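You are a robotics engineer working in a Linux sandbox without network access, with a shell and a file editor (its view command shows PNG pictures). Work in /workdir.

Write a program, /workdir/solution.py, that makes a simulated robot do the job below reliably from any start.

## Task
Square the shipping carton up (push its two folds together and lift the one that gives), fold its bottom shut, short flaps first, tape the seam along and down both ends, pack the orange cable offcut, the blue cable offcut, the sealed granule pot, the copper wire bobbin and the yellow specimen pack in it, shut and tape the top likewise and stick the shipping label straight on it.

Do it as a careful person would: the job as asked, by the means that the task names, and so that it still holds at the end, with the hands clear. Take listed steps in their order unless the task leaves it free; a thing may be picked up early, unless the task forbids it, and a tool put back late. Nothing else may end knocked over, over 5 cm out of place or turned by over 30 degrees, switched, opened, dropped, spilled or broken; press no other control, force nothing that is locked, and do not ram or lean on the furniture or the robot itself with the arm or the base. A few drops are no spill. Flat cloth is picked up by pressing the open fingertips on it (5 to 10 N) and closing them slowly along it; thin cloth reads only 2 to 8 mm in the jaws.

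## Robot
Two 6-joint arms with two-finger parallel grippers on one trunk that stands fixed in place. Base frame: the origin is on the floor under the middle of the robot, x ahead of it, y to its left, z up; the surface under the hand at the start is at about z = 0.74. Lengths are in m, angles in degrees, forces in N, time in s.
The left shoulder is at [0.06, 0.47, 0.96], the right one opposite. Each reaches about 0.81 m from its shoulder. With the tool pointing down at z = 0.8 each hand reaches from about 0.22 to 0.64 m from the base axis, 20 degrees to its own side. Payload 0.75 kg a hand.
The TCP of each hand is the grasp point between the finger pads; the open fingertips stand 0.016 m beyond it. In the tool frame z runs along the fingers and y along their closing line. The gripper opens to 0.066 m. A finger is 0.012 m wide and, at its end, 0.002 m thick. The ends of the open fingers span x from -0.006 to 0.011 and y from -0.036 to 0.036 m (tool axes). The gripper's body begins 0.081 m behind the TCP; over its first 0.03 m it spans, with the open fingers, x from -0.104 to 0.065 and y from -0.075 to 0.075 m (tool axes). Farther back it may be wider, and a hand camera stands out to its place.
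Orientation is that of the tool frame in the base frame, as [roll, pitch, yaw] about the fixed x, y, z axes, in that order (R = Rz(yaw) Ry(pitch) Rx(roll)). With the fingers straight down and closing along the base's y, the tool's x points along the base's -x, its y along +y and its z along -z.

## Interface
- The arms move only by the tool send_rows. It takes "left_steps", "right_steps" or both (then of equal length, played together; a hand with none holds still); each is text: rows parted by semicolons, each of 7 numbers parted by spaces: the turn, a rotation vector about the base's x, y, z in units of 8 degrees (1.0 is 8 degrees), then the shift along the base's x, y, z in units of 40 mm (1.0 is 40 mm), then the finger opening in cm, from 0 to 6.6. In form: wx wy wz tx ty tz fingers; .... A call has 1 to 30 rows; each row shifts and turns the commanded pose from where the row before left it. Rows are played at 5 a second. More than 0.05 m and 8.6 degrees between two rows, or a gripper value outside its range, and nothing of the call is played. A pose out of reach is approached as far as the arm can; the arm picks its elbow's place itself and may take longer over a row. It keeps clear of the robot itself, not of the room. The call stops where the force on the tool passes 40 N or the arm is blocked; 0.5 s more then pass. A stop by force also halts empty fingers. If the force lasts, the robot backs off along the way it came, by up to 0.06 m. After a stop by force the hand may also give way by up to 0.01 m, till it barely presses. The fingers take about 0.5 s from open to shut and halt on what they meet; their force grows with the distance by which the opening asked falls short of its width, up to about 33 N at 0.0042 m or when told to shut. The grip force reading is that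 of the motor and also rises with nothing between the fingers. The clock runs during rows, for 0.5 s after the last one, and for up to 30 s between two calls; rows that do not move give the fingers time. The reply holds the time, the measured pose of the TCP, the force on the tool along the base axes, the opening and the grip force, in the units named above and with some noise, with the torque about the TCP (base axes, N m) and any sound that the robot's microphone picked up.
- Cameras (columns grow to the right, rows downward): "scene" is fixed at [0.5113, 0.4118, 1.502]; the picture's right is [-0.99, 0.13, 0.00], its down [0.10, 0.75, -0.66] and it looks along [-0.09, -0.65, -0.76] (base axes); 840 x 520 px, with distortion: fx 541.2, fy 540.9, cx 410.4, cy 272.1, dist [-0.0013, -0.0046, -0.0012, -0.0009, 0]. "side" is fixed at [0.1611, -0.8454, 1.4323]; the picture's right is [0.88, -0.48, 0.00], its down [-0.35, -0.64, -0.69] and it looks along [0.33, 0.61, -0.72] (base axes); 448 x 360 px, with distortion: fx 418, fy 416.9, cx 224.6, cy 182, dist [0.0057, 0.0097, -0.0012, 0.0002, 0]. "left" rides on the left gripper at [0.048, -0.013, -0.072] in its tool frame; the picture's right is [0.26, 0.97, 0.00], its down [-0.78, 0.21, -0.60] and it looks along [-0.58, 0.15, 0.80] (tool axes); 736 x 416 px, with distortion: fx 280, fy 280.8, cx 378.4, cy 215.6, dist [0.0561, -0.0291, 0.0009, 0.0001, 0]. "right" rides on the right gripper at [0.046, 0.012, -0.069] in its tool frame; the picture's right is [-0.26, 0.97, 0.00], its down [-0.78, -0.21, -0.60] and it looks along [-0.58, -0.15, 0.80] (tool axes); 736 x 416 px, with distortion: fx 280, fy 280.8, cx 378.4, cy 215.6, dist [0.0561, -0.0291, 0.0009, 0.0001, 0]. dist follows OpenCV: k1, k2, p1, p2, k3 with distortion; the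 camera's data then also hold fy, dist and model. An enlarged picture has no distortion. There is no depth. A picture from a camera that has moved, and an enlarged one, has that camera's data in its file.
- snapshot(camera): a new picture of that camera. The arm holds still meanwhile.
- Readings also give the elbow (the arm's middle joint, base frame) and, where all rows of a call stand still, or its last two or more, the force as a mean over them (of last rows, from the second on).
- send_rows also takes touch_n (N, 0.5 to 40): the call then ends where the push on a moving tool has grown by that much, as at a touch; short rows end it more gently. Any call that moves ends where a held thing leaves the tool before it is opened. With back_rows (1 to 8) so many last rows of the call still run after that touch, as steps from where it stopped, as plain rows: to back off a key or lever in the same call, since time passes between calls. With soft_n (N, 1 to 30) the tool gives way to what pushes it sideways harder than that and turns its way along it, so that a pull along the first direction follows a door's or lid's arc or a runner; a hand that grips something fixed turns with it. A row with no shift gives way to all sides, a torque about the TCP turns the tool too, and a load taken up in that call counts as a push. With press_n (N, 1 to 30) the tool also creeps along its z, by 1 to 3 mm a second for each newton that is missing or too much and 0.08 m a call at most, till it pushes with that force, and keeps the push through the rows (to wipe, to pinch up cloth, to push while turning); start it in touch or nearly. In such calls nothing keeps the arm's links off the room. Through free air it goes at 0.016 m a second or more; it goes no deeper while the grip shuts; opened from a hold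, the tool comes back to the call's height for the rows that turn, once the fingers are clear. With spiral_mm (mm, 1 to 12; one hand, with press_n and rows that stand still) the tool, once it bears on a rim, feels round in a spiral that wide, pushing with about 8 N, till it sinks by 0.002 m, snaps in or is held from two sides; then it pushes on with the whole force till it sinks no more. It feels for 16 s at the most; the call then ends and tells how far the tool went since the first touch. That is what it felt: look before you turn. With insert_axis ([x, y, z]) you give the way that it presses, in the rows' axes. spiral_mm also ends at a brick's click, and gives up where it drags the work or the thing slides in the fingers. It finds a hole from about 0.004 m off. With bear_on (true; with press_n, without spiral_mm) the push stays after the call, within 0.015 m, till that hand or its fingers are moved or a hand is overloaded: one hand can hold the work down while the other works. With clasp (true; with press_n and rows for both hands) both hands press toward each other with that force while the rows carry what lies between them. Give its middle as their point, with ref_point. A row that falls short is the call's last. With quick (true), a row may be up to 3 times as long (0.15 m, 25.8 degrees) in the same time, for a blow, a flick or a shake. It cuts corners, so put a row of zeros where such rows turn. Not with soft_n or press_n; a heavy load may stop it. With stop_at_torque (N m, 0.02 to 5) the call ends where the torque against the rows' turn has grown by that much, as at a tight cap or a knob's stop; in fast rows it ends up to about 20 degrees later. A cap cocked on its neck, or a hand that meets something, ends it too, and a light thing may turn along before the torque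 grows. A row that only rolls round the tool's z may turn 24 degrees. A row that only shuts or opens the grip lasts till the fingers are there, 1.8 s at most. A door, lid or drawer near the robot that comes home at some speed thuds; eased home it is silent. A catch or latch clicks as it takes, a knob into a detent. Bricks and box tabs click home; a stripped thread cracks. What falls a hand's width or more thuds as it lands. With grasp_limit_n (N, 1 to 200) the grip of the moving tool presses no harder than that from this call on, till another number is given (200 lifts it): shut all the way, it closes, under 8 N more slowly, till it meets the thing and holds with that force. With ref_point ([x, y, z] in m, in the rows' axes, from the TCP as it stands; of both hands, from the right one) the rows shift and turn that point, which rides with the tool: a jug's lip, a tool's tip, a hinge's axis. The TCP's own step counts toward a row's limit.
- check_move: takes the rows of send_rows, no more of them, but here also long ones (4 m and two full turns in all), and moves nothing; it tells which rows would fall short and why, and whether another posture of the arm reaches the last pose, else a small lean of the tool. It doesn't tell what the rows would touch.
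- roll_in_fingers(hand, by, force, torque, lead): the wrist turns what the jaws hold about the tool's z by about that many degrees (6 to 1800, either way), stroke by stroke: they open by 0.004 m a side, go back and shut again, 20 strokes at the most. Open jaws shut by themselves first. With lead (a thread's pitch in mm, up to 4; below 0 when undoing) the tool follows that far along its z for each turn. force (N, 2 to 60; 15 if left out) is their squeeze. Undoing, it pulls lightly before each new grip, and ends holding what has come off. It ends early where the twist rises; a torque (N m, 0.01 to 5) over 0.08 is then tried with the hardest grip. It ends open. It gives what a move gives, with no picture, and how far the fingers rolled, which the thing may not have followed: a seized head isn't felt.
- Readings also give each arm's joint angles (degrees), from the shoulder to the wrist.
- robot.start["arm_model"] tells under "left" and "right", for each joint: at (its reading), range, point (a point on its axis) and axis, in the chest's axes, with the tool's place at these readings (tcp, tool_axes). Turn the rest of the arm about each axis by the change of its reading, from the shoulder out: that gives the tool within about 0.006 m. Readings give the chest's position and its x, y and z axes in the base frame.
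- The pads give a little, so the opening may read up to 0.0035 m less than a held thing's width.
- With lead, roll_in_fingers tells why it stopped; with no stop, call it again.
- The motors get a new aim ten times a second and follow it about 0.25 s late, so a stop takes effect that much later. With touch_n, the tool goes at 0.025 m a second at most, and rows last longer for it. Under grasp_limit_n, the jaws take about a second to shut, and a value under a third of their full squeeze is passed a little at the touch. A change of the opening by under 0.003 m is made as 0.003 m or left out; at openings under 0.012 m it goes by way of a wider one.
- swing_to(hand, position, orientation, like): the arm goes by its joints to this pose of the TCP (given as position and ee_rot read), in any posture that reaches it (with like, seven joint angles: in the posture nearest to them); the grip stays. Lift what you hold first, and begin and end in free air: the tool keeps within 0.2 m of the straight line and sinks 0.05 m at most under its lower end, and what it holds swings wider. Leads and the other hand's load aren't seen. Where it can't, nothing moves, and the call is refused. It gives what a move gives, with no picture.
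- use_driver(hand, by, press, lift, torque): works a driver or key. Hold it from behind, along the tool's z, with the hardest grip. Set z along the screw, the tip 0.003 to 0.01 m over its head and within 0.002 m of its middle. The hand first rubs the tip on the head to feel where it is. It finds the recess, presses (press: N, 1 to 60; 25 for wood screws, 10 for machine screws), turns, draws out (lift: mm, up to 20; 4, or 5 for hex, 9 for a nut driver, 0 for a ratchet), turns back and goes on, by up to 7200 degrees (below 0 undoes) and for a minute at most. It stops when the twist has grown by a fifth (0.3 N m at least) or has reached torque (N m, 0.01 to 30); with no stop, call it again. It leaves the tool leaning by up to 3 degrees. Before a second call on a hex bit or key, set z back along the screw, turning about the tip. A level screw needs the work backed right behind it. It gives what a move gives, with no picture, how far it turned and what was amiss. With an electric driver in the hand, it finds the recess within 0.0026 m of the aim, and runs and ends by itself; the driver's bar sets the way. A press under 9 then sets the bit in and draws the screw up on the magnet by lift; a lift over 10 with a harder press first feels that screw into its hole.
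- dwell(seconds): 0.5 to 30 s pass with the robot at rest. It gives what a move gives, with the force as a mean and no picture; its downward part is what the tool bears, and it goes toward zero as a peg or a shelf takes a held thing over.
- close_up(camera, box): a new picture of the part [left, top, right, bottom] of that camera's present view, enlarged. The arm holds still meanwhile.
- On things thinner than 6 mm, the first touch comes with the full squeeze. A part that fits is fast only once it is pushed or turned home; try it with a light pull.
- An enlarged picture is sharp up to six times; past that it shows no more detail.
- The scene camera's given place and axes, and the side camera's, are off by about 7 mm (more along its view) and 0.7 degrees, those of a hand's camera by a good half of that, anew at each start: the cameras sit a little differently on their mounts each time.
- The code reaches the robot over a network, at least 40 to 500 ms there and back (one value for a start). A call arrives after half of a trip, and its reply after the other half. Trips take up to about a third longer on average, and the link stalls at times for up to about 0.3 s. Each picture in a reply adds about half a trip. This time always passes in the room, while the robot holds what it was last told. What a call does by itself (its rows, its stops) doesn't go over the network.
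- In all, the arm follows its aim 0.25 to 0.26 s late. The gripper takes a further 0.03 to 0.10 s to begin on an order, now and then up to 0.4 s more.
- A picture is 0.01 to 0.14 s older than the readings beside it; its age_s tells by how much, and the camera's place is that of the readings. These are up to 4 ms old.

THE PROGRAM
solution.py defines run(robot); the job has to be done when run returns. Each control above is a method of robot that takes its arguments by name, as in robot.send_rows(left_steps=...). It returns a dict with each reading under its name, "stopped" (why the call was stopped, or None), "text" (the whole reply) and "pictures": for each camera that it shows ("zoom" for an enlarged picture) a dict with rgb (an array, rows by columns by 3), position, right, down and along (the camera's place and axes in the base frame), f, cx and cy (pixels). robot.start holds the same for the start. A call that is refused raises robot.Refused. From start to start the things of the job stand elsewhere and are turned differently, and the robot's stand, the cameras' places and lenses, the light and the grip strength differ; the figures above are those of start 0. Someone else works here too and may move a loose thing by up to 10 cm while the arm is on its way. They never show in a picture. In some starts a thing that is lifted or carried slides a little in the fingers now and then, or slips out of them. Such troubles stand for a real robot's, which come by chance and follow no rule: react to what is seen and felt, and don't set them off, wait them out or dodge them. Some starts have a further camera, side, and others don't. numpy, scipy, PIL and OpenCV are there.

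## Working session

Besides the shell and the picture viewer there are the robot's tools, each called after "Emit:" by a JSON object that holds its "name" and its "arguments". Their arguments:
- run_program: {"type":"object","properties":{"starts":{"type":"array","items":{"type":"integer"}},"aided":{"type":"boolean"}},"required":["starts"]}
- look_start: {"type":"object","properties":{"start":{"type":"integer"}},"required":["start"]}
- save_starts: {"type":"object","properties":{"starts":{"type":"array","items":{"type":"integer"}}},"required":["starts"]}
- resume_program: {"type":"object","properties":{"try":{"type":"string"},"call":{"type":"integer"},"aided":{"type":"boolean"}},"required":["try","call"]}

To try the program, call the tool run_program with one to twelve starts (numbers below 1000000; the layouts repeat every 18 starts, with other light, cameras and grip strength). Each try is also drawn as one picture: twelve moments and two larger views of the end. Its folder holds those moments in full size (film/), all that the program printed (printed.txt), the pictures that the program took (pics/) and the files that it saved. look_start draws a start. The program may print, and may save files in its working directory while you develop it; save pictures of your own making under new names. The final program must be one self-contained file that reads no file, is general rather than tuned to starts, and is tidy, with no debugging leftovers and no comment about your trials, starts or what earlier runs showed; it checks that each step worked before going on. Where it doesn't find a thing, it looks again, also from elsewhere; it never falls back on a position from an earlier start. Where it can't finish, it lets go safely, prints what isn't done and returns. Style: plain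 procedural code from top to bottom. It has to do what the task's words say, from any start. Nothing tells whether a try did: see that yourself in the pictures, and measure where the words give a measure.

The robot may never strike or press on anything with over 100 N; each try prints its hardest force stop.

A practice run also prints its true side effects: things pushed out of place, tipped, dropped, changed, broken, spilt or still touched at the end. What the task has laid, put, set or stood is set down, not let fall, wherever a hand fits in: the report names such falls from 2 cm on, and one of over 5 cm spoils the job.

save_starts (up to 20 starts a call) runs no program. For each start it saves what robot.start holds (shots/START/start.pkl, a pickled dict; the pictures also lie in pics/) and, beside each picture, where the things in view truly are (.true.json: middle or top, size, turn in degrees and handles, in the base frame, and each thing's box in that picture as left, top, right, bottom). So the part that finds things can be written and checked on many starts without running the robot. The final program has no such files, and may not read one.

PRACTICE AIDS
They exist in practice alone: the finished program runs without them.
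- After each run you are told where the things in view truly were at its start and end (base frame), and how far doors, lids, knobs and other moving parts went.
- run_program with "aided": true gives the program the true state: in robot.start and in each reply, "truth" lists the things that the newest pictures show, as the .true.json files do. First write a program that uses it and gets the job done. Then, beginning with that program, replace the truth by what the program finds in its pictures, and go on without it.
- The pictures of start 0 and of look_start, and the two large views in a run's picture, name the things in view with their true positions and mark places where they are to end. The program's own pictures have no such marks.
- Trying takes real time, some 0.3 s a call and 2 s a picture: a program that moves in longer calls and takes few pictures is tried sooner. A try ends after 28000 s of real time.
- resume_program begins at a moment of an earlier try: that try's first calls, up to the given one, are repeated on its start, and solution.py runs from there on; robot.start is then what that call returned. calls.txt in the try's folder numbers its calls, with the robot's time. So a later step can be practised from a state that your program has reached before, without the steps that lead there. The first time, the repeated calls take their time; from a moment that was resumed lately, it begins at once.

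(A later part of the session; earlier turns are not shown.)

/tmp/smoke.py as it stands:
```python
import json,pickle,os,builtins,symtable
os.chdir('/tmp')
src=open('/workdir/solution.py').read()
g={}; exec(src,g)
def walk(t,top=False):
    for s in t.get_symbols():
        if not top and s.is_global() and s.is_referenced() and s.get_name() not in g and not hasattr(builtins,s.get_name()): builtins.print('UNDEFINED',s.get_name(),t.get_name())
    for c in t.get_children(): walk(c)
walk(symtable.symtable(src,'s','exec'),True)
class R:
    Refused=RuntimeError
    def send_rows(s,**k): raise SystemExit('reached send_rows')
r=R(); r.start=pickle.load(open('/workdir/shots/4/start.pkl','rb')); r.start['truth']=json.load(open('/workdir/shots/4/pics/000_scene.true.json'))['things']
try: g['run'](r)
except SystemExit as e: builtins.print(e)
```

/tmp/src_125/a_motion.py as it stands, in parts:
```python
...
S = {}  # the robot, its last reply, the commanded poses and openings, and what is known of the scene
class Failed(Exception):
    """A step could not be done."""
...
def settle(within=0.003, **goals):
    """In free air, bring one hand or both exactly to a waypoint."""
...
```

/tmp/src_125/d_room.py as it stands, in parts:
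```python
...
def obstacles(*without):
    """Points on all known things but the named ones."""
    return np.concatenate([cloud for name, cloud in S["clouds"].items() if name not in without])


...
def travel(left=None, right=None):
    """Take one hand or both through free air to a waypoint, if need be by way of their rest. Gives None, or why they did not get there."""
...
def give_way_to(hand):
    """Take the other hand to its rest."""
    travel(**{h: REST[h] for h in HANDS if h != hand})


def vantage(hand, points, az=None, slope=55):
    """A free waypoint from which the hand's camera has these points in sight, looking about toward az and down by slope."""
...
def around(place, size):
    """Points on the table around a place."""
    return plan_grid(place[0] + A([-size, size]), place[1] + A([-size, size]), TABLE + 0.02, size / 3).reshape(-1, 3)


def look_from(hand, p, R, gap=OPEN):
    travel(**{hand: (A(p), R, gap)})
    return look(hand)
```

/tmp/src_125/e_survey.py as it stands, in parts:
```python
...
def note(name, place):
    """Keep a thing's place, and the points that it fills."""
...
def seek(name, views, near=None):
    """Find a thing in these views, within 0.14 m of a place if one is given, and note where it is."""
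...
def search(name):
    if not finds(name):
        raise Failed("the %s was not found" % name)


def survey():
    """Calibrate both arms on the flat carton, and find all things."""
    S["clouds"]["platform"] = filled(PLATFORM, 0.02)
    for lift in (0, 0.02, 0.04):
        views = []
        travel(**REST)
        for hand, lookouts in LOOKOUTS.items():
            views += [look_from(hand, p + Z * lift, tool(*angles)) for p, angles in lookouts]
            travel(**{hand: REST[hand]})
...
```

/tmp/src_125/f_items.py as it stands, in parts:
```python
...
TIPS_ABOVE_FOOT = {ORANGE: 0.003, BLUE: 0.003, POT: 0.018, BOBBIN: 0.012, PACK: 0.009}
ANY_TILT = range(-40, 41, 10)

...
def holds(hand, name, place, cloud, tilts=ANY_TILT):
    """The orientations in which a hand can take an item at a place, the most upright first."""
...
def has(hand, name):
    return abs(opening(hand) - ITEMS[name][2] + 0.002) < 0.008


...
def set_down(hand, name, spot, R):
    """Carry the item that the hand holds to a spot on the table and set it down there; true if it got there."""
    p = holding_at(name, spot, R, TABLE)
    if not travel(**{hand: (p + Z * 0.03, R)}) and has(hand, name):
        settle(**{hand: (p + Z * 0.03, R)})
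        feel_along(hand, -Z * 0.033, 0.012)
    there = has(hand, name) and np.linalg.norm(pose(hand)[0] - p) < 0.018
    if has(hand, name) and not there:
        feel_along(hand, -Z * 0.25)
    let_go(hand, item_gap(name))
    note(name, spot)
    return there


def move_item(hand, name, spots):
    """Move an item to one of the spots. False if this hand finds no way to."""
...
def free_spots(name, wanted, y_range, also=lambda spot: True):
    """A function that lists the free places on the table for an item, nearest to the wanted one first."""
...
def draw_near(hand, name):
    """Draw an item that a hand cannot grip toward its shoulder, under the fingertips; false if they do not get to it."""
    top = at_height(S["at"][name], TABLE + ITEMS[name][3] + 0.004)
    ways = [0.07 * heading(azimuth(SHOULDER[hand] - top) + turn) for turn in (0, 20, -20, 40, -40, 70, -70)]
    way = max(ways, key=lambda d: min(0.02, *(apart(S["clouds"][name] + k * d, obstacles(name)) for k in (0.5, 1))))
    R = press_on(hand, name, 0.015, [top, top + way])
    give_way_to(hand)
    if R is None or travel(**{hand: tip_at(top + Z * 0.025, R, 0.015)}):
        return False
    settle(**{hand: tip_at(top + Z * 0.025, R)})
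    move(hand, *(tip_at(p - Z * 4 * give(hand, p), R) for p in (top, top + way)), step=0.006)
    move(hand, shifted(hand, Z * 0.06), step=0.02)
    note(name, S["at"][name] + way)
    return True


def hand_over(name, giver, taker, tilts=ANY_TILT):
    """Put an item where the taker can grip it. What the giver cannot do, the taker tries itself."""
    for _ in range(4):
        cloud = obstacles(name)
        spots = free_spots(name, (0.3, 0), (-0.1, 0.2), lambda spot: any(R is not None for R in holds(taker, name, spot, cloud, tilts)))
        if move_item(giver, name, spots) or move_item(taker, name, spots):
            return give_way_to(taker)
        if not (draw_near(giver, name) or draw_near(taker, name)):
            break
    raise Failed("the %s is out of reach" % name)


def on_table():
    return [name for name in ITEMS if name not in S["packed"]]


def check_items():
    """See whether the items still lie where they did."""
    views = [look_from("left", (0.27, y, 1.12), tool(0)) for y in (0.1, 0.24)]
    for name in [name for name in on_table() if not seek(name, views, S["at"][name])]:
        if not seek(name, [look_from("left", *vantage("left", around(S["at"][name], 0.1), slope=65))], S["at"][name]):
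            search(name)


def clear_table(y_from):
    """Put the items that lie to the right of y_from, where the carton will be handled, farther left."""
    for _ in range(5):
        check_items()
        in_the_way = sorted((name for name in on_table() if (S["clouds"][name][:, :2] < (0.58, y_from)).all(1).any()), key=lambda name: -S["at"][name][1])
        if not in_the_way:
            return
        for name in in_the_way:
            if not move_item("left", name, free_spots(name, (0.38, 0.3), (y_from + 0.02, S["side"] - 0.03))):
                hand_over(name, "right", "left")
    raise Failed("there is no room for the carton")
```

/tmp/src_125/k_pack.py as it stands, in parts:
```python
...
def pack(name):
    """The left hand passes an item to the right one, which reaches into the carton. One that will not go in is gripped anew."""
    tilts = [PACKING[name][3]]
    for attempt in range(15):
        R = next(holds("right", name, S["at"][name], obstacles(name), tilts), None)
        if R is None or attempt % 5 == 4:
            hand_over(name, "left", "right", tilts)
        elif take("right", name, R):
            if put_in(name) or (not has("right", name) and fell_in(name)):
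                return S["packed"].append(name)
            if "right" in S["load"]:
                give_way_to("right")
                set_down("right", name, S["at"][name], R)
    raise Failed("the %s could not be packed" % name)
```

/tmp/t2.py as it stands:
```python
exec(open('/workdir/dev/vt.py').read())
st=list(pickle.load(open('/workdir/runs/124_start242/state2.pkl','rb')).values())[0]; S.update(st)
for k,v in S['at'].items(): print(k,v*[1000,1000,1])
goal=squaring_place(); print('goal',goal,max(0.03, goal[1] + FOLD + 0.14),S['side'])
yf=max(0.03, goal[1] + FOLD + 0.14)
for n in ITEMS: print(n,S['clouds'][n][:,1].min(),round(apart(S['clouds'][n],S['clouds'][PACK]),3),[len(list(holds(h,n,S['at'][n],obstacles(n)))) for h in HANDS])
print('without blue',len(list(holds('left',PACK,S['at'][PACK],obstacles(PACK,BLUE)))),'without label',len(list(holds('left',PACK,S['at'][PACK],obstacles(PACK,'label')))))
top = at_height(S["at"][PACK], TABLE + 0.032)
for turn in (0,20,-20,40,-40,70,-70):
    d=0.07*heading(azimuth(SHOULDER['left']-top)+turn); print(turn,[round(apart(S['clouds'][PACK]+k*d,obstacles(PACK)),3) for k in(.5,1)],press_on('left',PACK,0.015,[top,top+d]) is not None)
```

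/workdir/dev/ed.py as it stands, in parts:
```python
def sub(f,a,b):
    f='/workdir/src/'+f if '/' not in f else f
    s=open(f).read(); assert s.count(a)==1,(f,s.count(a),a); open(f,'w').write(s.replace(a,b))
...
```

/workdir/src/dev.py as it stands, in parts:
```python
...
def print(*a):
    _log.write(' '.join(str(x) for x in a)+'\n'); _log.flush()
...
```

View /workdir/runs/125_start242/film.png

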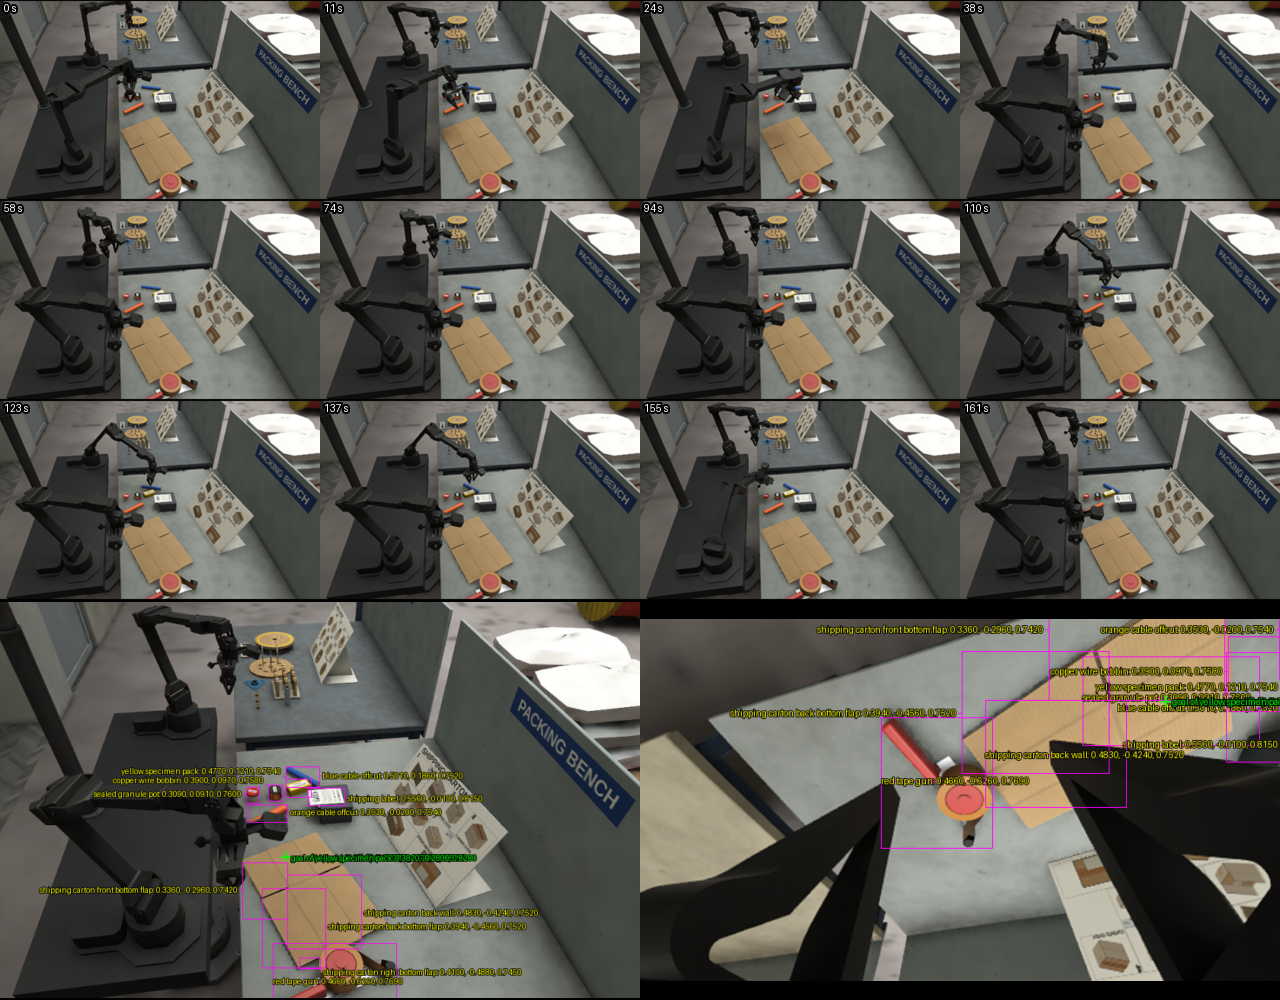

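```bash
cd /workdir && python /tmp/t2.py; cat runs/125_start237/log.txt | head -120
```

```text
flat [ 456.   -344.16  -70.39]
tape gun [ 382.72 -670.76   18.59]
label [558.8  -15.41  -1.75]
orange cable offcut [357.59 -24.61  28.94]
blue cable offcut [508.76 188.1  -18.19]
sealed granule pot [315.44  86.15 -90.36]
copper wire bobbin [394.68  92.22 -87.3 ]
yellow specimen pack [553.87 101.74  19.39]
goal [  0.33  -0.27 -90.  ] 0.0755000000000001 0.3959999999999999
orange cable offcut -0.07315336167812347 0.113 [35, 47]
blue cable offcut 0.15328435599803925 0.021 [43, 0]
sealed granule pot 0.06414789706468582 0.171 [126, 33]
copper wire bobbin 0.06824386119842529 0.09 [105, 8]
yellow specimen pack 0.06798295676708221 0.0 [1, 0]
without blue 1 without label 10
0 [np.float64(0.006), np.float64(0.002)] True
20 [np.float64(0.015), np.float64(0.016)] True
-20 [np.float64(0.002), np.float64(0.003)] True
40 [np.float64(0.027), np.float64(0.021)] True
-40 [np.float64(0.002), np.float64(0.002)] True
70 [np.float64(0.019), np.float64(0.01)] True
-70 [np.float64(0.003), np.float64(0.004)] True
layout None
  edge 0.254 leaflet None
MARK survey call 29 t= 67.2
  [42] take left orange cab True tilt 0 gap 27.2
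  set left 384 406 25 True
MARK cleared call 53 t= 104.3
goal [  0.35  -0.28 -90.  ]
  FLAT 363 -165 -89.0 true 363 -165 -89.0
  FLAT 351 -278 -88.9 true 352 -279 -89.0
MARK dragged call 62 t= 118.6
  BOX 79 lying 350 -238 -89 4 0 1 0 0 273/306
   T  C(350 -245 742) yaw-88 W=94
MARK opened call 80 t= 187.1
  BOX 98 bottom up 381 -169 -91 2 -1 0 -2 1 235/241
   T  C(295 -170 876) yaw-92 W=92
MARK stood call 99 t= 222.7
  BOX 108 bottom up 366 -162 -47 1 -15 -18 -1 -5 244/268
   T  C(301 -223 876) yaw-47 W=91 lb=-13 rb=-15
MARK atwork call 109 t= 247.3
  BOX 125 bottom up 365 -159 -47 2 88 88 -3 -5 221/246
   T  C(303 -220 876) yaw-47 W=92 lb=88 rb=90
  BOX 141 bottom up 369 -156 -48 2 87 88 55 53 295/327
   T  C(304 -216 876) yaw-48 W=91 bb=52 fb=52 lb=88 rb=90
MARK longs call 142 t= 332.4
  GUN 157 48 0 -3 0 -4 37/60 grip 32.6
    ~ 183 snap
  BOX 195 bottom up 369 -157 -49 1 87 89 91 91 290/323
   T  C(303 -216 876) yaw-49 W=91 bb=90 fb=90 lb=90 rb=90
MARK pics call 200 t= 497.4
  BOX 217 bottom up 391 -178 -91 1 87 89 91 90 301/328
   T  C(304 -178 876) yaw-91 W=91 bb=90 fb=90 lb=90 rb=90
  BOX 236 upright 398 -179 -91 0 2 4 -2 0 232/278
   T  C(483 -181 792) yaw-91 W=91 fb=90 rb=90
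MARK upright call 239 t= 565.4
  [248] take left orange cab True tilt 0 gap 27.2
  set left 364 60 -3 True
    touched right 365 57 764 F -5 -8 -1
  [268] take right orange cab True tilt 10 gap 28.0
  BOX 271 upright 396 -175 -91 0 3 4 -2 1 87/94
   T  C(483 -181 792) yaw-91 W=91 lb=90
MARK porange call 281 t= 640.5
  [289] take left blue cable True tilt 0 gap 24.0
  set left 304 60 82 True
    touched right 307 60 758 F 3 7 -1
  [310] take right blue cable True tilt 9 gap 24.4
  BOX 314 upright 391 -174 -91 0 3 4 -2 1 91/97
   T  C(479 -181 792) yaw-91 W=91 lb=90
MARK pblue call 324 t= 719.7
  [332] take left sealed gra True tilt 0 gap 40.0
  set left 304 40 -59 True
  [349] take right sealed gra True tilt 0 gap 39.8
  BOX 353 upright 390 -174 -91 0 4 4 -2 1 77/93
   T  C(477 -180 792) yaw-91 W=91 bb=90 bt=-2
MARK psealed call 363 t= 792.2
  [374] take left copper wir False tilt 20 gap 64.0
  [377] take left copper wir False tilt 20 gap 64.0
  ROOM 377 ('left', 'copper wire bobbin') False
  ROOM 377 ('right', 'copper wire bobbin') False
  drew 382 left copper wire bobbin True
  [385] take left copper wir False tilt 20 gap 65.6
  ROOM 385 ('left', 'copper wire bobbin') False
  ROOM 385 ('right', 'copper wire bobbin') False
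  drew 390 left copper wire bobbin True
  [393] take left copper wir False tilt 20 gap 65.6
  ROOM 393 ('left', 'copper wire bobbin') False
  ROOM 393 ('right', 'copper wire bobbin') False
  drew 398 left copper wire bobbin True
  [401] take left copper wir False tilt 20 gap 65.8
  [410] take left copper wir True tilt 40 gap 42.8
  STOP 411 ['travel:787', 'set_down:998'] stopped in row 4 (left hand): F passed its limit at 40 N (the readings are from after the 
    touched left 688 256 762 F 3 -1 -3
    touched left 694 252 752 F 4 -2 2
    touched left 702 249 752 F -4 3 5
  set left 304 40 -35 False
  searched copper wire bobbin
  [440] take left copper wir True tilt 39 gap 42.8
  STOP 441 ['travel:787', 'set_down:998'] stopped in row 4 (left hand): F passed its limit at 40 N (the readings are from after the 
    touched left 686 244 753 F 9 -2 2
    touched left 696 240 753 F 7 -1 2
  set left 304 40 -64 False
  searched copper wire bobbin
  [470] take left copper wir True tilt 29 gap 43.2
  STOP 471 ['travel:787', 'set_down:998'] stopped in row 5 (left hand): F passed its limit at 40 N (the readings are from after the 
    touched left 677 245 754 F 6 -2 1
    touched left 690 240 753 F -4 1 1
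  set left 304 40 -4 False
  searched copper wire bobbin
  [498] take left copper wir True tilt 30 gap 42.2
  STOP 499 ['travel:787', 'set_down:998'] stopped in row 4 (left hand): F passed its limit at 40 N (the readings are from after the 
    touched left 673 243 748 F -8 3 2
    touched left 682 239 747 F 0 0 2
  set left 304 40 10 False
  searched copper wire bobbin
  [523] take left copper wir True tilt 29 gap 42.4
  STOP 524 ['travel:787', 'set_down:998'] stopped in row 4 (left hand): F passed its limit at 40 N (the readings are from after the 
    touched left 667 240 751 F 5 -2 2
    touched left 679 236 750 F 3 -1 0
  set left 304 40 11 False
  searched copper wire bobbin
  [548] take left copper wir True tilt 40 gap 42.4
  set left 304 40 -18 True
  [564] take right copper wir True tilt 0 gap 42.6
  BOX 568 upright 390 -174 -91 0 4 3 -2 0 80/87
   T  C(477 -180 792) yaw-91 W=91 bb=90 bt=-2
MARK pcopper call 578 t= 1111.6
  [586] take left yellow spe True tilt 0 gap 40.0
  set left 344 40 40 True
  [602] take right yellow spe True tilt 15 gap 41.6
  BOX 607 upright 389 -175 -91 0 4 3 -2 0 82/91
   T  C(477 -180 792) yaw-91 W=91 bb=90 lb=90 bt=-2
MARK pyellow call 616 t= 1197.4
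  BOX 626 upright 368 -161 -47 0 -16 -12 -1 -2 219/248
   T  C(432 -103 792) yaw-47 W=91 fb=90 lb=90 lt=-12 rt=-14
   IN off(-30 45 21) off(-31 -55 19) pot(-2 -8 23) bob(-2 -3 61) pac(-77 2 21)
   T  C(432 -103 792) yaw-47 W=91 bb=90 lt=-12 rt=-14
MARK atwork2 call 629 t= 1228.7
  BOX 645 upright 368 -163 -47 0 88 88 -3 -1 208/245
   T  C(432 -103 792) yaw-47 W=91 fb=90 lb=90 lt=83 rt=90
  BOX 661 upright 378 -153 -51 0 89 89 55 55 290/302
   T  C(443 -97 792) yaw-50 W=90 fb=90 lb=90 bt=52 ft=52 lt=88 rt=90
```

```bash
cd /workdir && awk '$1>=363 && $1<=445' runs/125_start237/trace.txt | cut -c1-170; sed -n '/^def travel/,/^def look_from/p' src/d_room.py; sed -n '/^def look_from/,$p' src/d_room.py
```

```text
364 t797 travel:787<give_way_to:798<take:966 r(272 -544 1070) e(3 5 6) F(-3 2 -6) g65.8
365 t799 travel:787<look_from:825<take:969 l(589 319 867) e(-5 4 -7) F(-10 2 0) g66.0
367 t801 travel:787<take:975<take:2157 l(629 266 793) e(-1 0 -4) F(-12 3 1) g66.0
368 t802 settle:273<take:977<take:2157 l(628 264 794) e(-2 -1 -3) F(16 -4 -3) g66.0
369 t803 settle:273<take:977<take:2157 l(630 266 798) e(1 1 1) F(0 -1 -5) g66.0
370 t804 touch:253<feel_along:259<take:978 l(634 263 795) e(2 -1 3) F(-14 4 2) g66.0
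371 t806 touch:253<feel_along:259<take:978 l(637 254 757) e(0 1 1) F(-12 4 3) g66.0
372 t808 grip:243<take:980<take:2157 l(639 252 758) e(1 -1 2) F(-14 4 1) g0.0
373 t810 grip:243<let_go:960<take:986 l(639 252 757) e(1 -1 1) F(1 0 2) g64.0
374 t811 let_go:961<take:986<take:2157 l(630 268 821) e(1 1 -1) F(14 -5 -3) g64.0
375 t813 travel:787<give_way_to:798<take:966 r(270 -553 1065) e(0 -3 1) F(6 -2 4) g65.8
376 t814 travel:787<look_from:825<take:969 l(581 306 878) e(4 1 3) F(12 -3 -1) g64.0
378 t815 travel:787<give_way_to:798<draw_near:1073 r(270 -549 1064) e(0 1 0) F(6 -4 5) g65.8
379 t817 travel:787<draw_near:1074<hand_over:1090 l(718 246 798) e(-7 0 -7) F(-14 5 2) g14.6
380 t818 settle:273<draw_near:1076<hand_over:1090 l(726 247 804) e(1 0 -1) F(-16 4 2) g14.6
381 t822 draw_near:1077<hand_over:1090<pack:1828 l(659 265 775) e(0 -3 3) F(11 -4 -5) g14.6
382 t823 draw_near:1078<hand_over:1090<pack:1828 l(661 265 835) e(2 -3 3) F(0 0 -5) g14.6
383 t824 travel:787<give_way_to:798<take:966 r(270 -549 1065) e(0 1 1) F(-5 3 -6) g65.8
384 t825 travel:787<look_from:825<take:969 l(589 289 880) e(3 -4 5) F(10 -3 -1) g65.6
386 t827 travel:787<give_way_to:798<draw_near:1073 r(269 -551 1064) e(-1 -1 0) F(-5 3 -5) g65.8
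387 t828 travel:787<draw_near:1074<hand_over:1090 l(716 251 803) e(-3 2 -2) F(-16 4 1) g14.6
388 t829 settle:273<draw_near:1076<hand_over:1090 l(718 249 803) e(0 1 -2) F(-16 5 2) g14.6
389 t833 draw_near:1077<hand_over:1090<pack:1828 l(650 269 775) e(-2 -2 3) F(13 -4 -5) g14.6
390 t835 draw_near:1078<hand_over:1090<pack:1828 l(655 268 835) e(3 -2 3) F(0 0 -5) g14.6
391 t836 travel:787<give_way_to:798<take:966 r(272 -549 1063) e(2 1 -1) F(4 -3 6) g65.8
392 t837 travel:787<look_from:825<take:969 l(584 292 882) e(4 -3 7) F(11 -4 -2) g65.6
394 t838 travel:787<give_way_to:798<draw_near:1073 r(269 -550 1062) e(-1 0 -2) F(6 -2 2) g65.8
395 t840 travel:787<draw_near:1074<hand_over:1090 l(710 256 800) e(-4 5 -5) F(-15 5 1) g14.8
396 t841 settle:273<draw_near:1076<hand_over:1090 l(713 249 803) e(-1 -1 -2) F(-13 5 2) g14.8
397 t845 draw_near:1077<hand_over:1090<pack:1828 l(649 274 775) e(1 1 2) F(12 -3 -5) g14.8
398 t846 draw_near:1078<hand_over:1090<pack:1828 l(652 275 836) e(4 2 4) F(1 -2 -6) g14.8
399 t847 travel:787<give_way_to:798<take:966 r(271 -549 1065) e(1 1 1) F(0 -1 -4) g65.8
400 t849 travel:787<look_from:825<take:969 l(580 299 883) e(5 1 8) F(11 -3 -2) g65.8
402 t850 travel:787<give_way_to:798<take:966 r(269 -551 1065) e(-1 -1 1) F(7 -1 3) g65.8
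403 t852 travel:787<look_from:825<take:969 l(606 284 877) e(-1 -3 0) F(8 -2 -1) g65.8
405 t853 travel:787<take:975<take:2157 l(684 261 790) e(-2 0 -2) F(-10 3 4) g65.8
406 t854 settle:273<take:977<take:2157 l(686 260 791) e(0 -1 -1) F(-11 2 3) g65.8
407 t855 touch:253<feel_along:259<take:978 l(689 260 787) e(0 0 1) F(-12 4 3) g65.8
408 t858 touch:253<feel_along:259<take:978 l(712 253 755) e(-1 1 -2) F(-13 4 2) g65.8
409 t859 grip:243<take:980<take:2157 l(713 253 754) e(0 2 -2) F(-13 3 3) g42.8
410 t860 take:982<take:2157<move_item:1018 l(709 254 772) e(-3 3 -14) F(12 -5 -9) g42.8
411 t862 travel:787<set_down:998<move_item:1019 l(688 254 784) e(0 0 0) F(-7 3 -2) g42.2 STOP stopped in row 4 (left hand): the force on the tool passed its limit a
412 t863 touch:253<feel_along:259<set_down:1003 l(690 254 776) e(2 0 -1) F(0 -1 1) g42.2
413 t864 touch:253<feel_along:259<set_down:1003 l(688 256 762) e(0 2 0) F(3 -1 -3) g42.2 STOP stopped in row 4 (left hand): the force on the tool changed by as much
414 t866 touch:253<feel_along:259<set_down:1003 l(689 254 756) e(1 0 0) F(-3 0 2) g42.2
415 t867 touch:253<feel_along:259<set_down:1003 l(694 252 752) e(6 -1 0) F(4 -2 2) g42.2 STOP stopped in row 6 (left hand): the force on the tool changed by as much
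416 t868 touch:253<feel_along:259<set_down:1003 l(696 252 752) e(7 -2 6) F(-10 3 9) g42.2
417 t870 touch:253<feel_along:259<set_down:1003 l(702 249 752) e(13 -3 0) F(-4 3 5) g42.2 STOP stopped in row 7 (left hand): the force on the tool changed by as much
418 t872 grip:243<let_go:960<set_down:1004 l(705 248 753) e(15 -4 0) F(-10 4 6) g64.2
419 t873 let_go:961<set_down:1004<move_item:1019 l(677 254 808) e(14 -6 -6) F(12 -4 -5) g64.2
420 t874 travel:787<give_way_to:798<finds:866 r(269 -551 1062) e(0 -1 -2) F(-6 1 -5) g65.8
421 t877 travel:787<look_from:825<finds:867 l(334 219 1036) e(23 -7 8) F(2 -1 -4) g64.2
423 t879 travel:787<give_way_to:798<finds:866 r(272 -549 1063) e(2 1 -1) F(1 0 -3) g65.8
424 t881 travel:787<look_from:825<finds:867 l(304 395 983) e(-3 -1 4) F(7 -3 2) g64.2
426 t883 travel:787<give_way_to:798<finds:866 r(270 -551 1064) e(0 -1 0) F(7 -2 3) g65.8
427 t885 travel:787<look_from:825<finds:867 l(433 168 1051) e(-1 1 -6) F(-8 6 -4) g64.2
429 t887 travel:787<give_way_to:798<finds:866 r(269 -550 1064) e(-1 0 0) F(6 -3 4) g65.8
430 t888 travel:787<look_from:825<finds:867 l(481 333 976) e(0 2 2) F(-10 3 -2) g64.2
432 t890 travel:787<give_way_to:798<take:966 r(271 -550 1064) e(1 0 0) F(-1 2 -5) g65.8
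433 t892 travel:787<look_from:825<take:969 l(611 314 872) e(-4 -2 -6) F(2 0 4) g64.2
435 t894 travel:787<take:975<take:2157 l(679 269 788) e(-1 2 -4) F(-10 2 2) g64.2
436 t895 settle:273<take:977<take:2157 l(681 267 790) e(1 0 -2) F(-8 1 1) g64.2
437 t896 touch:253<feel_along:259<take:978 l(683 265 785) e(-1 1 0) F(-11 2 3) g64.2
438 t898 touch:253<feel_along:259<take:978 l(702 249 754) e(-1 0 -1) F(-12 3 4) g64.2
439 t900 grip:243<take:980<take:2157 l(702 248 754) e(-1 -1 -2) F(-8 3 5) g42.8
440 t901 take:982<take:2157<move_item:1018 l(698 249 772) e(-5 1 -13) F(17 -3 -8) g42.8
441 t903 travel:787<set_down:998<move_item:1019 l(677 246 781) e(0 0 0) F(-8 2 -1) g42.8 STOP stopped in row 4 (left hand): the force on the tool passed its limit a
442 t904 touch:253<feel_along:259<set_down:1003 l(678 247 771) e(1 1 -3) F(-13 3 1) g42.8
443 t907 touch:253<feel_along:259<set_down:1003 l(686 244 753) e(8 -1 0) F(9 -2 2) g42.6 STOP stopped in row 11 (left hand): the force on the tool changed by as muc
444 t908 touch:253<feel_along:259<set_down:1003 l(688 243 753) e(11 -2 6) F(-12 2 8) g42.6
445 t910 touch:253<feel_along:259<set_down:1003 l(696 240 753) e(17 -4 0) F(7 -1 2) g42.4 STOP stopped in row 7 (left hand): the force on the tool changed by as much
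def travel(left=None, right=None):
    """Take one hand or both through free air to a waypoint, if need be by way of their rest. Gives None, or why they did not get there."""
    goals = {h: point for h, point in zip(HANDS, (left, right)) if point}
    for by_rest in (False, False, True):
        if by_rest:
            go(**{h: route(h, *REST[h][:2]) for h in goals})
        why = go(**{h: route(h, *point) for h, point in goals.items()})
        if not why or "out of reach" not in why:
            break
    if not why:
        for h in goals:
            rebase(h)
    return why


def give_way_to(hand):
    """Take the other hand to its rest."""
    travel(**{h: REST[h] for h in HANDS if h != hand})


def vantage(hand, points, az=None, slope=55):
    """A free waypoint from which the hand's camera has these points in sight, looking about toward az and down by slope."""
    points = points[::len(points) // 60 + 1]
    target, eye, cloud, ways = (points.min(0) + points.max(0)) / 2, S["eye"][hand], obstacles(), []
    az = azimuth(target - SHOULDER[hand]) if az is None else az
    for turn, steeper, aside in product(range(-45, 46, 15), (-20, -10, 0, 10, 20), (2, 10, 18)):
        R, sight = tool(az + turn, 54 - slope - steeper + aside), heading(az + turn) * cos(slope + steeper) - Z * sin(slope + steeper)
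        for distance in (0.22, 0.28, 0.34, 0.4, 0.46, 0.52, 0.58):
            view = dict(eye, given=(target - distance * sight, R @ eye["given"][1]))
            pixels = project(view, points)[None]
            worth = 2 * in_frame(view, pixels).mean() + in_sight(view, pixels).mean() - abs(turn) / 300 - abs(steeper) / 200 - 0.6 * distance
            ways.append((worth, view["given"][0] - R @ eye["given"][0], R))
    for _, p, R in sorted(ways, key=lambda way: -way[0]):
        if p[0] > 0.2 and p[2] > 0.86 and reaches(hand, p, R) and room(p, R, OPEN, cloud) > 0.03:
            return p, R, OPEN
    return REST[hand]


def around(place, size):
    """Points on the table around a place."""
    return plan_grid(place[0] + A([-size, size]), place[1] + A([-size, size]), TABLE + 0.02, size / 3).reshape(-1, 3)


def look_from(hand, p, R, gap=OPEN):
def look_from(hand, p, R, gap=OPEN):
    travel(**{hand: (A(p), R, gap)})
    return look(hand)
```

```bash
cd /workdir && sed -n '1,/^def travel/p' src/d_room.py; ls runs/125_start237/pics | tr '\n' ' ' | sed 's/[0-9a-z_]*.json//g'
```

```text
# ---------------------------------------------------------------- room to move

# the boxes that hold the gripper's rail, its cameras and the wrist, in the tool frame
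BODY = A([[(-0.028, -0.075, -0.125), (0.028, 0.075, -0.07)], [(-0.104, -0.035, -0.14), (0.065, 0.035, -0.078)],
          [(-0.05, -0.05, -0.26), (0.05, 0.05, -0.12)]])
BODY_CORNERS = np.concatenate([block(*box.T) for box in BODY])
PLATFORM = block((0.14, PLATFORM_FRONT), (-0.6, 0.6), (TABLE, PLATFORM_TOP))
REST = {"left": (A([0.27, 0.3, 1.08]), tool(0), OPEN), "right": (A([0.27, -0.55, 1.08]), tool(0), OPEN)}


def obstacles(*without):
    """Points on all known things but the named ones."""
    return np.concatenate([cloud for name, cloud in S["clouds"].items() if name not in without])


def apart(points, cloud):
    return cKDTree(cloud).query(points)[0].min()


def room(p, R, gap, cloud):
    """How far the hand at this pose is from a cloud of points, and its body from the table."""
    q = (cloud[np.abs(cloud - p + 0.1 * R[:, 2]).max(1) < 0.22] - p) @ R
    back = np.clip((TIP - q[:, 2]) / 0.075, 0, 1)
    fingers = np.max([np.abs(q[:, 0] - 0.002) - 0.009 - 0.006 * back, np.abs(q[:, 1]) - gap / 2 - 0.003 - 0.033 * back, np.abs(q[:, 2] + 0.03) - 0.046], 0)
    body = np.maximum(BODY[:, :1] - q, q - BODY[:, 1:]).max(2)
    return min(fingers.min(initial=0.1), body.min(initial=0.1), p[2] + (BODY_CORNERS @ R[2]).min() - TABLE)


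def margin(poses, cloud):
    """The least leeway and room of some (hand, waypoint) pairs."""
    return min(min(leeway(h, p, R), room(p, R, gap, cloud) + 0.005) for h, (p, R, gap) in poses)


def raised(hand, p, R, z):
    """The point above p at height z, drawn toward the shoulder until the arm reaches it."""
    p = at_height(p, max(z, p[2]))
    for _ in range(12):
        p = p + at_height(SHOULDER[hand] - p, 0) * 0.03 * (joints_for(hand, p, R)[1] > STRETCH - 0.012)
    return p, R


def route(hand, p, R, gap=None):
    """Waypoints to a pose that keep the hand and its load clear of all known things, with no more of a detour than need be."""
    ends, cloud, load = [S["aim"][hand], (A(p), R)], obstacles(), S["load"].get(hand)
    tree = load is not None and cKDTree(cloud)

    def clear(q, Q):
        return min(room(q, Q, S["gap"][hand] if gap is None else gap, cloud), tree.query(q + load @ Q.T)[0].min() if tree else 1)

    def lack(q, Q, _):
        """How much room and leeway a waypoint lacks. Near its ends a way may pass as closely as they lie."""
        wanted = min(0.025, *(close + 0.15 * np.linalg.norm(np.r_[q - e, turn_between(Q, E) / 500]) for (e, E), close in zip(ends, at_ends)))
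        return max(0, wanted - clear(q, Q)), max(0, least_leeway - leeway(hand, q, Q))

    at_ends, least_leeway = [clear(*end) - 0.003 for end in ends], min(0.006, *(leeway(hand, *end) - 0.003 for end in ends))
    low, high = sorted(e[2] for e, _ in ends)
    levels, best = [low + rise for rise in (0.06, 0.12, 0.2) if low + rise < high] + [high + rise for rise in (0, 0.04, 0.08, 0.13, 0.19, 0.26)], (9, None)
    for level, back in [(None, 0), *product(levels, (0, 0.07))]:
        backed = [(e - back * E[:, 2] * reaches(hand, e - back * E[:, 2], E), E) for e, E in ends]
        stops = ends if level is None else [ends[0], backed[0], *(raised(hand, *end, level) for end in backed), backed[1], ends[1]]
        way = [point for a, b in zip(stops, stops[1:]) if a[1] is not b[1] or b is ends[1] or np.any(a[0] != b[0]) for point in arc(hand, a, *b, gap)]
        worst = np.max([lack(*point) for point in way], 0).sum()
        if worst == 0:
            return way
        best = min(best, (worst + len(way) / 5000, way), key=lambda tried: tried[0])
    return best[1]


def travel(left=None, right=None):
 000_left.png  000_right.png  000_scene.png  000_side.png  004_right.png  007_right.png  010_right.png  013_right.png  015_right.png  018_right.png  021_left.png  023_left.png  026_left.png  029_left.png  031_left.png  035_left.png  041_left.png  043_left.png  047_left.png  064_left.png  067_left.png  070_right.png  078_right.png  101_left.png  102_right.png  123_left.png  124_right.png  134_left.png  135_right.png  153_left.png  154_right.png  171_left.png  172_right.png  175_right.png  190_left.png  230_right.png  232_left.png  233_right.png  235_left.png  237_right.png  240_left.png  242_left.png  255_left.png  256_right.png  275_left.png  276_right.png  278_left.png  283_left.png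  302_right.png  313_left.png  327_left.png  344_right.png  358_left.png  372_left.png  389_right.png  399_left.png  413_left.png  424_left.png  432_left.png  441_left.png  449_left.png  452_left.png  471_left.png  474_left.png  477_left.png  480_left.png  483_left.png  499_left.png  503_left.png  506_left.png  509_left.png  512_left.png  530_left.png  533_left.png  536_left.png  540_left.png  543_left.png  559_left.png  562_left.png  565_left.png  568_left.png  585_left.png  588_left.png  591_left.png  594_left.png  610_right.png  621_left.png  634_left.png  651_right.png  661_left.png  680_left.png  681_right.png  683_right.png  700_left.png  701_right.png  716_left.png  717_right.png  720_right.png  734_left.png  769_right.png  771_left.png  772_right.png  774_left.png  776_right.png  780_left.png  790_right.png  809_left.png  810_right.png  812_right.png 
```

```bash
cd /workdir && python - <<'E'
import cv2,numpy as np,glob
d='runs/125_start237/pics/'
fs=['413_left','424_left','432_left','441_left','449_left','452_left']
ims=[cv2.resize(cv2.imread(d+f+'.png'),None,fx=0.8,fy=0.8) for f in fs]
cv2.imwrite('/tmp/m.png',np.vstack([np.hstack(ims[i:i+2]) for i in (0,2,4)]))
E
python - <<'E'
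import pickle
L=pickle.load(open('/workdir/runs/125_start237/looks.pkl','rb'))
for l in L:
    for t in l['reply'].get('truth',[]):
        if 'bobbin' in t['name'] and 'goal' not in t['name']: print(l['reply']['time_s'],l['tag'],t['centre'],t.get('tilt'))
E
```

```text
5.3 survey [0.636, 0.252, 0.758] 0
11.4 survey [0.636, 0.252, 0.758] 0
17.4 survey [0.636, 0.252, 0.758] 0
23.9 survey [0.636, 0.252, 0.758] 0
26.9 survey [0.636, 0.252, 0.758] 0
32.6 survey [0.636, 0.252, 0.758] 0
35.4 survey [0.636, 0.252, 0.758] 0
37.4 survey [0.636, 0.252, 0.758] 0
41.6 survey [0.636, 0.252, 0.758] 0
47.6 survey [0.636, 0.252, 0.758] 0
50.6 survey [0.636, 0.252, 0.758] 0
60.1 survey [0.636, 0.252, 0.758] 0
73.6 survey [0.636, 0.252, 0.758] 0
75.2 survey [0.636, 0.252, 0.758] 0
78.8 take [0.636, 0.252, 0.758] 0
101.1 touch [0.636, 0.252, 0.758] 0
102.7 touch [0.636, 0.252, 0.758] 0
107.0 see_flat [0.636, 0.252, 0.758] 0
117.3 see_flat [0.636, 0.252, 0.758] 0
185.6 sees_carton [0.636, 0.252, 0.758] 0
185.6 sees_carton [0.636, 0.252, 0.758] 0
221.1 sees_carton [0.636, 0.252, 0.758] 0
221.1 sees_carton [0.636, 0.252, 0.758] 0
245.7 sees_carton [0.636, 0.252, 0.758] 0
245.7 sees_carton [0.636, 0.252, 0.758] 0
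302.4 sees_carton [0.636, 0.252, 0.758] 0
302.4 sees_carton [0.636, 0.252, 0.758] 0
330.8 sees_carton [0.636, 0.252, 0.758] 0
330.8 sees_carton [0.636, 0.252, 0.758] 0
336.3 sees_carton [0.636, 0.252, 0.758] 0
375.5 sees_gun [0.636, 0.252, 0.758] 0
487.5 sees_gun [0.636, 0.252, 0.758] 0
491.6 sees_carton [0.636, 0.252, 0.758] 0
491.6 sees_carton [0.636, 0.252, 0.758] 0
493.9 shows_tape [0.636, 0.252, 0.758] 0
496.2 shows_tape [0.636, 0.252, 0.758] 0
500.8 shows_tape [0.636, 0.252, 0.758] 0
502.6 shows_tape [0.636, 0.252, 0.758] 0
523.8 sees_carton [0.636, 0.252, 0.758] 0
523.8 sees_carton [0.636, 0.252, 0.758] 0
561.4 sees_carton [0.636, 0.252, 0.758] 0
561.4 sees_carton [0.636, 0.252, 0.758] 0
564.1 shows_tape [0.636, 0.252, 0.758] 0
573.4 take [0.636, 0.252, 0.758] 0
602.4 take [0.636, 0.252, 0.758] 0
624.1 sees_carton [0.636, 0.252, 0.758] 0
648.4 take [0.636, 0.252, 0.758] 0
675.8 take [0.636, 0.252, 0.758] 0
703.3 sees_carton [0.636, 0.252, 0.758] 0
726.7 take [0.636, 0.252, 0.758] 0
752.5 take [0.636, 0.252, 0.758] 0
776.2 sees_carton [0.636, 0.252, 0.758] 0
799.9 take [0.636, 0.252, 0.758] 0
814.4 take [0.729, 0.244, 0.758] 0
825.8 take [0.722, 0.247, 0.758] 0
837.4 take [0.718, 0.249, 0.758] 0
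849.0 take [0.709, 0.253, 0.758] 0
852.0 take [0.709, 0.253, 0.758] 0
877.8 search [0.7, 0.25, 0.758] 0
881.3 search [0.7, 0.25, 0.758] 0
885.3 search [0.7, 0.25, 0.758] 0
888.8 search [0.7, 0.25, 0.758] 0
892.9 take [0.7, 0.25, 0.758] 0
916.6 search [0.693, 0.242, 0.758] 0
920.2 search [0.693, 0.242, 0.758] 0
924.4 search [0.693, 0.242, 0.758] 0
928.2 search [0.693, 0.242, 0.758] 0
931.8 take [0.693, 0.242, 0.758] 0
957.2 search [0.691, 0.239, 0.758] 0
960.8 search [0.691, 0.239, 0.758] 0
964.9 search [0.691, 0.239, 0.758] 0
968.5 search [0.691, 0.239, 0.758] 0
971.9 take [0.691, 0.239, 0.758] 0
995.4 search [0.683, 0.239, 0.758] 0
998.9 search [0.683, 0.239, 0.758] 0
1003.1 search [0.683, 0.239, 0.758] 0
1006.6 take [0.683, 0.239, 0.758] 0
1029.5 search [0.676, 0.239, 0.758] 0
1032.9 search [0.676, 0.239, 0.758] 0
1037.0 search [0.676, 0.239, 0.758] 0
1040.7 take [0.676, 0.239, 0.758] 0
1072.8 take [0.305, 0.035, 0.758] 0
1097.0 sees_carton [0.39, -0.166, 0.977] 4
1121.9 take [0.389, -0.175, 0.802] 0
1151.5 take [0.389, -0.175, 0.802] 0
1182.1 sees_carton [0.389, -0.175, 0.802] 0
1222.2 sees_carton [0.365, -0.161, 0.801] 0
1222.2 sees_carton [0.365, -0.161, 0.801] 0
1227.4 inside [0.365, -0.161, 0.801] 0
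1287.3 sees_carton [0.365, -0.16, 0.801] 0
1287.3 sees_carton [0.365, -0.16, 0.801] 0
1315.9 sees_carton [0.374, -0.152, 0.801] 0
1315.9 sees_carton [0.374, -0.152, 0.801] 0
1321.3 sees_carton [0.374, -0.152, 0.801] 0
1358.7 sees_gun [0.374, -0.152, 0.801] 0
1469.3 sees_gun [0.372, -0.151, 0.801] 0
1474.1 sees_carton [0.372, -0.151, 0.801] 0
1474.1 sees_carton [0.372, -0.151, 0.801] 0
1476.4 shows_tape [0.372, -0.151, 0.801] 0
1479.7 shows_tape [0.372, -0.151, 0.801] 0
1489.2 take_label [0.372, -0.151, 0.801] 0
1513.6 take_label [0.372, -0.151, 0.801] 0
1574.6 sees_carton [0.373, -0.149, 0.801] 0
1574.6 sees_carton [0.373, -0.149, 0.801] 0
1577.0 sees_carton [0.373, -0.149, 0.801] 0
```

View /tmp/m.png

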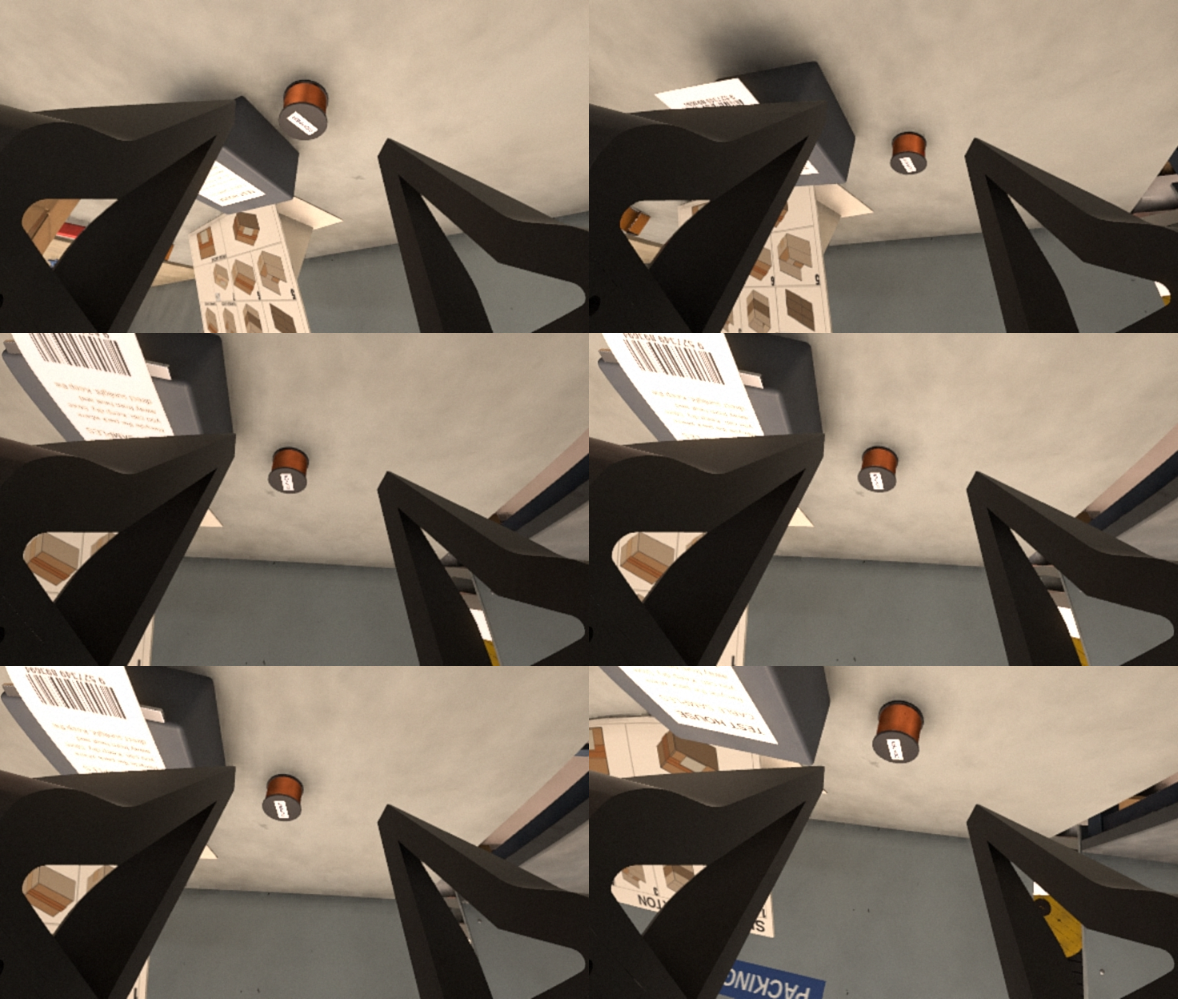

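```bash
cd /workdir && cat dev/ed.py && cat > /tmp/e1.py <<'E'
exec(open('/workdir/dev/ed.py').read())
F='src/f_items.py'
sub(F,'ANY_TILT = range(-40, 41, 10)','ANY_TILT = range(-50, 51, 10)')
sub(F,'''    if not travel(**{hand: (p + Z * 0.03, R)}) and has(hand, name):
        settle(''','''    if any(has(hand, name) and not travel(**{hand: (p + Z * 0.03, R)}) for _ in range(3)) and has(hand, name):
        settle(''')
sub(F,'''    note(name, S["at"][name] + way)
    return True
''','''    find_again(hand, name)
    return True
''')
sub(F,'''    """Put an item where the taker can grip it. What the giver cannot do, the taker tries itself."""
    for _ in range(4):
        cloud = obstacles(name)
        spots = free_spots(name, (0.3, 0), (-0.1, 0.2), lambda spot: any(R is not None for R in holds(taker, name, spot, cloud, tilts)))
        if move_item(giver, name, spots) or move_item(taker, name, spots):
            return give_way_to(taker)
        if not (draw_near(giver, name) or draw_near(taker, name)):
            break
    raise Failed("the %s is out of reach" % name)
''','''    """Put an item where the taker can grip it, or at least draw it nearer. What the giver cannot do, the taker tries itself."""
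    cloud = obstacles(name)
    spots = free_spots(name, (0.3, 0), (-0.1, 0.2), lambda spot: any(R is not None for R in holds(taker, name, spot, cloud, tilts)))
    if not (move_item(giver, name, spots) or move_item(taker, name, spots) or draw_near(giver, name) or draw_near(taker, name)):
        raise Failed("the %s is out of reach" % name)
    give_way_to(taker)
''')
sub(F,'''    for name in [name for name in on_table() if not seek(name, views, S["at"][name])]:
        if not seek(name, [look_from("left", *vantage("left", around(S["at"][name], 0.1), slope=65))], S["at"][name]):
            search(name)
''','''    for name in [name for name in on_table() if not seek(name, views, S["at"][name])]:
        find_again("left", name)
''')
sub(F,'''    for _ in range(5):
        check_items()''','''    for _ in range(9):
        check_items()''')
sub(F,'''        for name in in_the_way:
            if not move_item("left", name, free_spots(name, (0.38, 0.3), (y_from + 0.02, S["side"] - 0.03))):
                hand_over(name, "right", "left")
''','''        moved = [move_item("left", name, free_spots(name, (0.38, 0.3), (y_from + 0.02, S["side"] - 0.03))) for name in in_the_way]
        if not any(moved):
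            hand_over(in_the_way[0], "right", "left")
''')
sub('src/e_survey.py','''def survey():''','''def find_again(hand, name):
    """Look for an item near its last place, and else everywhere."""
    if not seek(name, [look_from(hand, *vantage(hand, around(S["at"][name], 0.1), slope=65))], S["at"][name]):
        search(name)


def survey():''')
sub('src/k_pack.py','range(15)','range(20)')
E
python /tmp/e1.py; python dev/chk.py; ./b.sh dev/s1.py; python /tmp/smoke.py; grep -n "hand_over\|draw_near" src/*.py; sed -n '/^def find_item/,/^def /p' src/c_things.py
```

```text
def sub(f,a,b):
    f='/workdir/src/'+f if '/' not in f else f
    s=open(f).read(); assert s.count(a)==1,(f,s.count(a),a); open(f,'w').write(s.replace(a,b))
def between(f,a,b,new):
    f='/workdir/src/'+f if '/' not in f else f
    s=open(f).read(); i=s.index(a); j=s.index(b,i) if b else len(s); open(f,'w').write(s[:i]+new+s[j:])
unused [] lines 2006 longest 168
reached send_rows
src/dev.py:112:wrapf('draw_near',lambda a,r:print('  drew',_n[0],a[0],a[1],r))
src/f_items.py:161:def draw_near(hand, name):
src/f_items.py:177:def hand_over(name, giver, taker, tilts=ANY_TILT):
src/f_items.py:181:    if not (move_item(giver, name, spots) or move_item(taker, name, spots) or draw_near(giver, name) or draw_near(taker, name)):
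src/f_items.py:206:            hand_over(in_the_way[0], "right", "left")
src/k_pack.py:70:            hand_over(name, "left", "right", tilts)
def find_item(views, name, x_range, y_range):
    """An item's x, y and azimuth, or None."""
    colour, length, width, height = ITEMS[name]
    grid = plan_grid(x_range, y_range, TABLE + height * (0.5 if "cable" in name else 1), 0.003)
    if name in TAGS:
        votes, (length, width) = tag_votes(views, name, grid), TAGS[name]
    else:
        votes = votes_for(views, colour, grid, 9 if name == POT else 1)
    if "label" in S["at"]:
        votes[(np.abs((grid - at_height(S["at"]["label"], 0)) @ rot(Z, S["at"]["label"][2]) - X * 0.015)[..., :2] < (0.075, 0.062)).all(2)] = -1
    for _ in range(10):
        rough, score = best_place(votes, grid, patch(length, width, 0.012), range(-90, 90, 180 if name == POT else 6))
        place = refine(views, item_shape(name), rough, least=8, share=0.7 if name == BOBBIN else 0.55) if score > 0.15 else None
        if place is not None:
            return place
        votes[np.linalg.norm(grid[..., :2] - rough[:2], axis=2) < 0.025] = -1
    return None


def tag_votes(views, name, grid):
```

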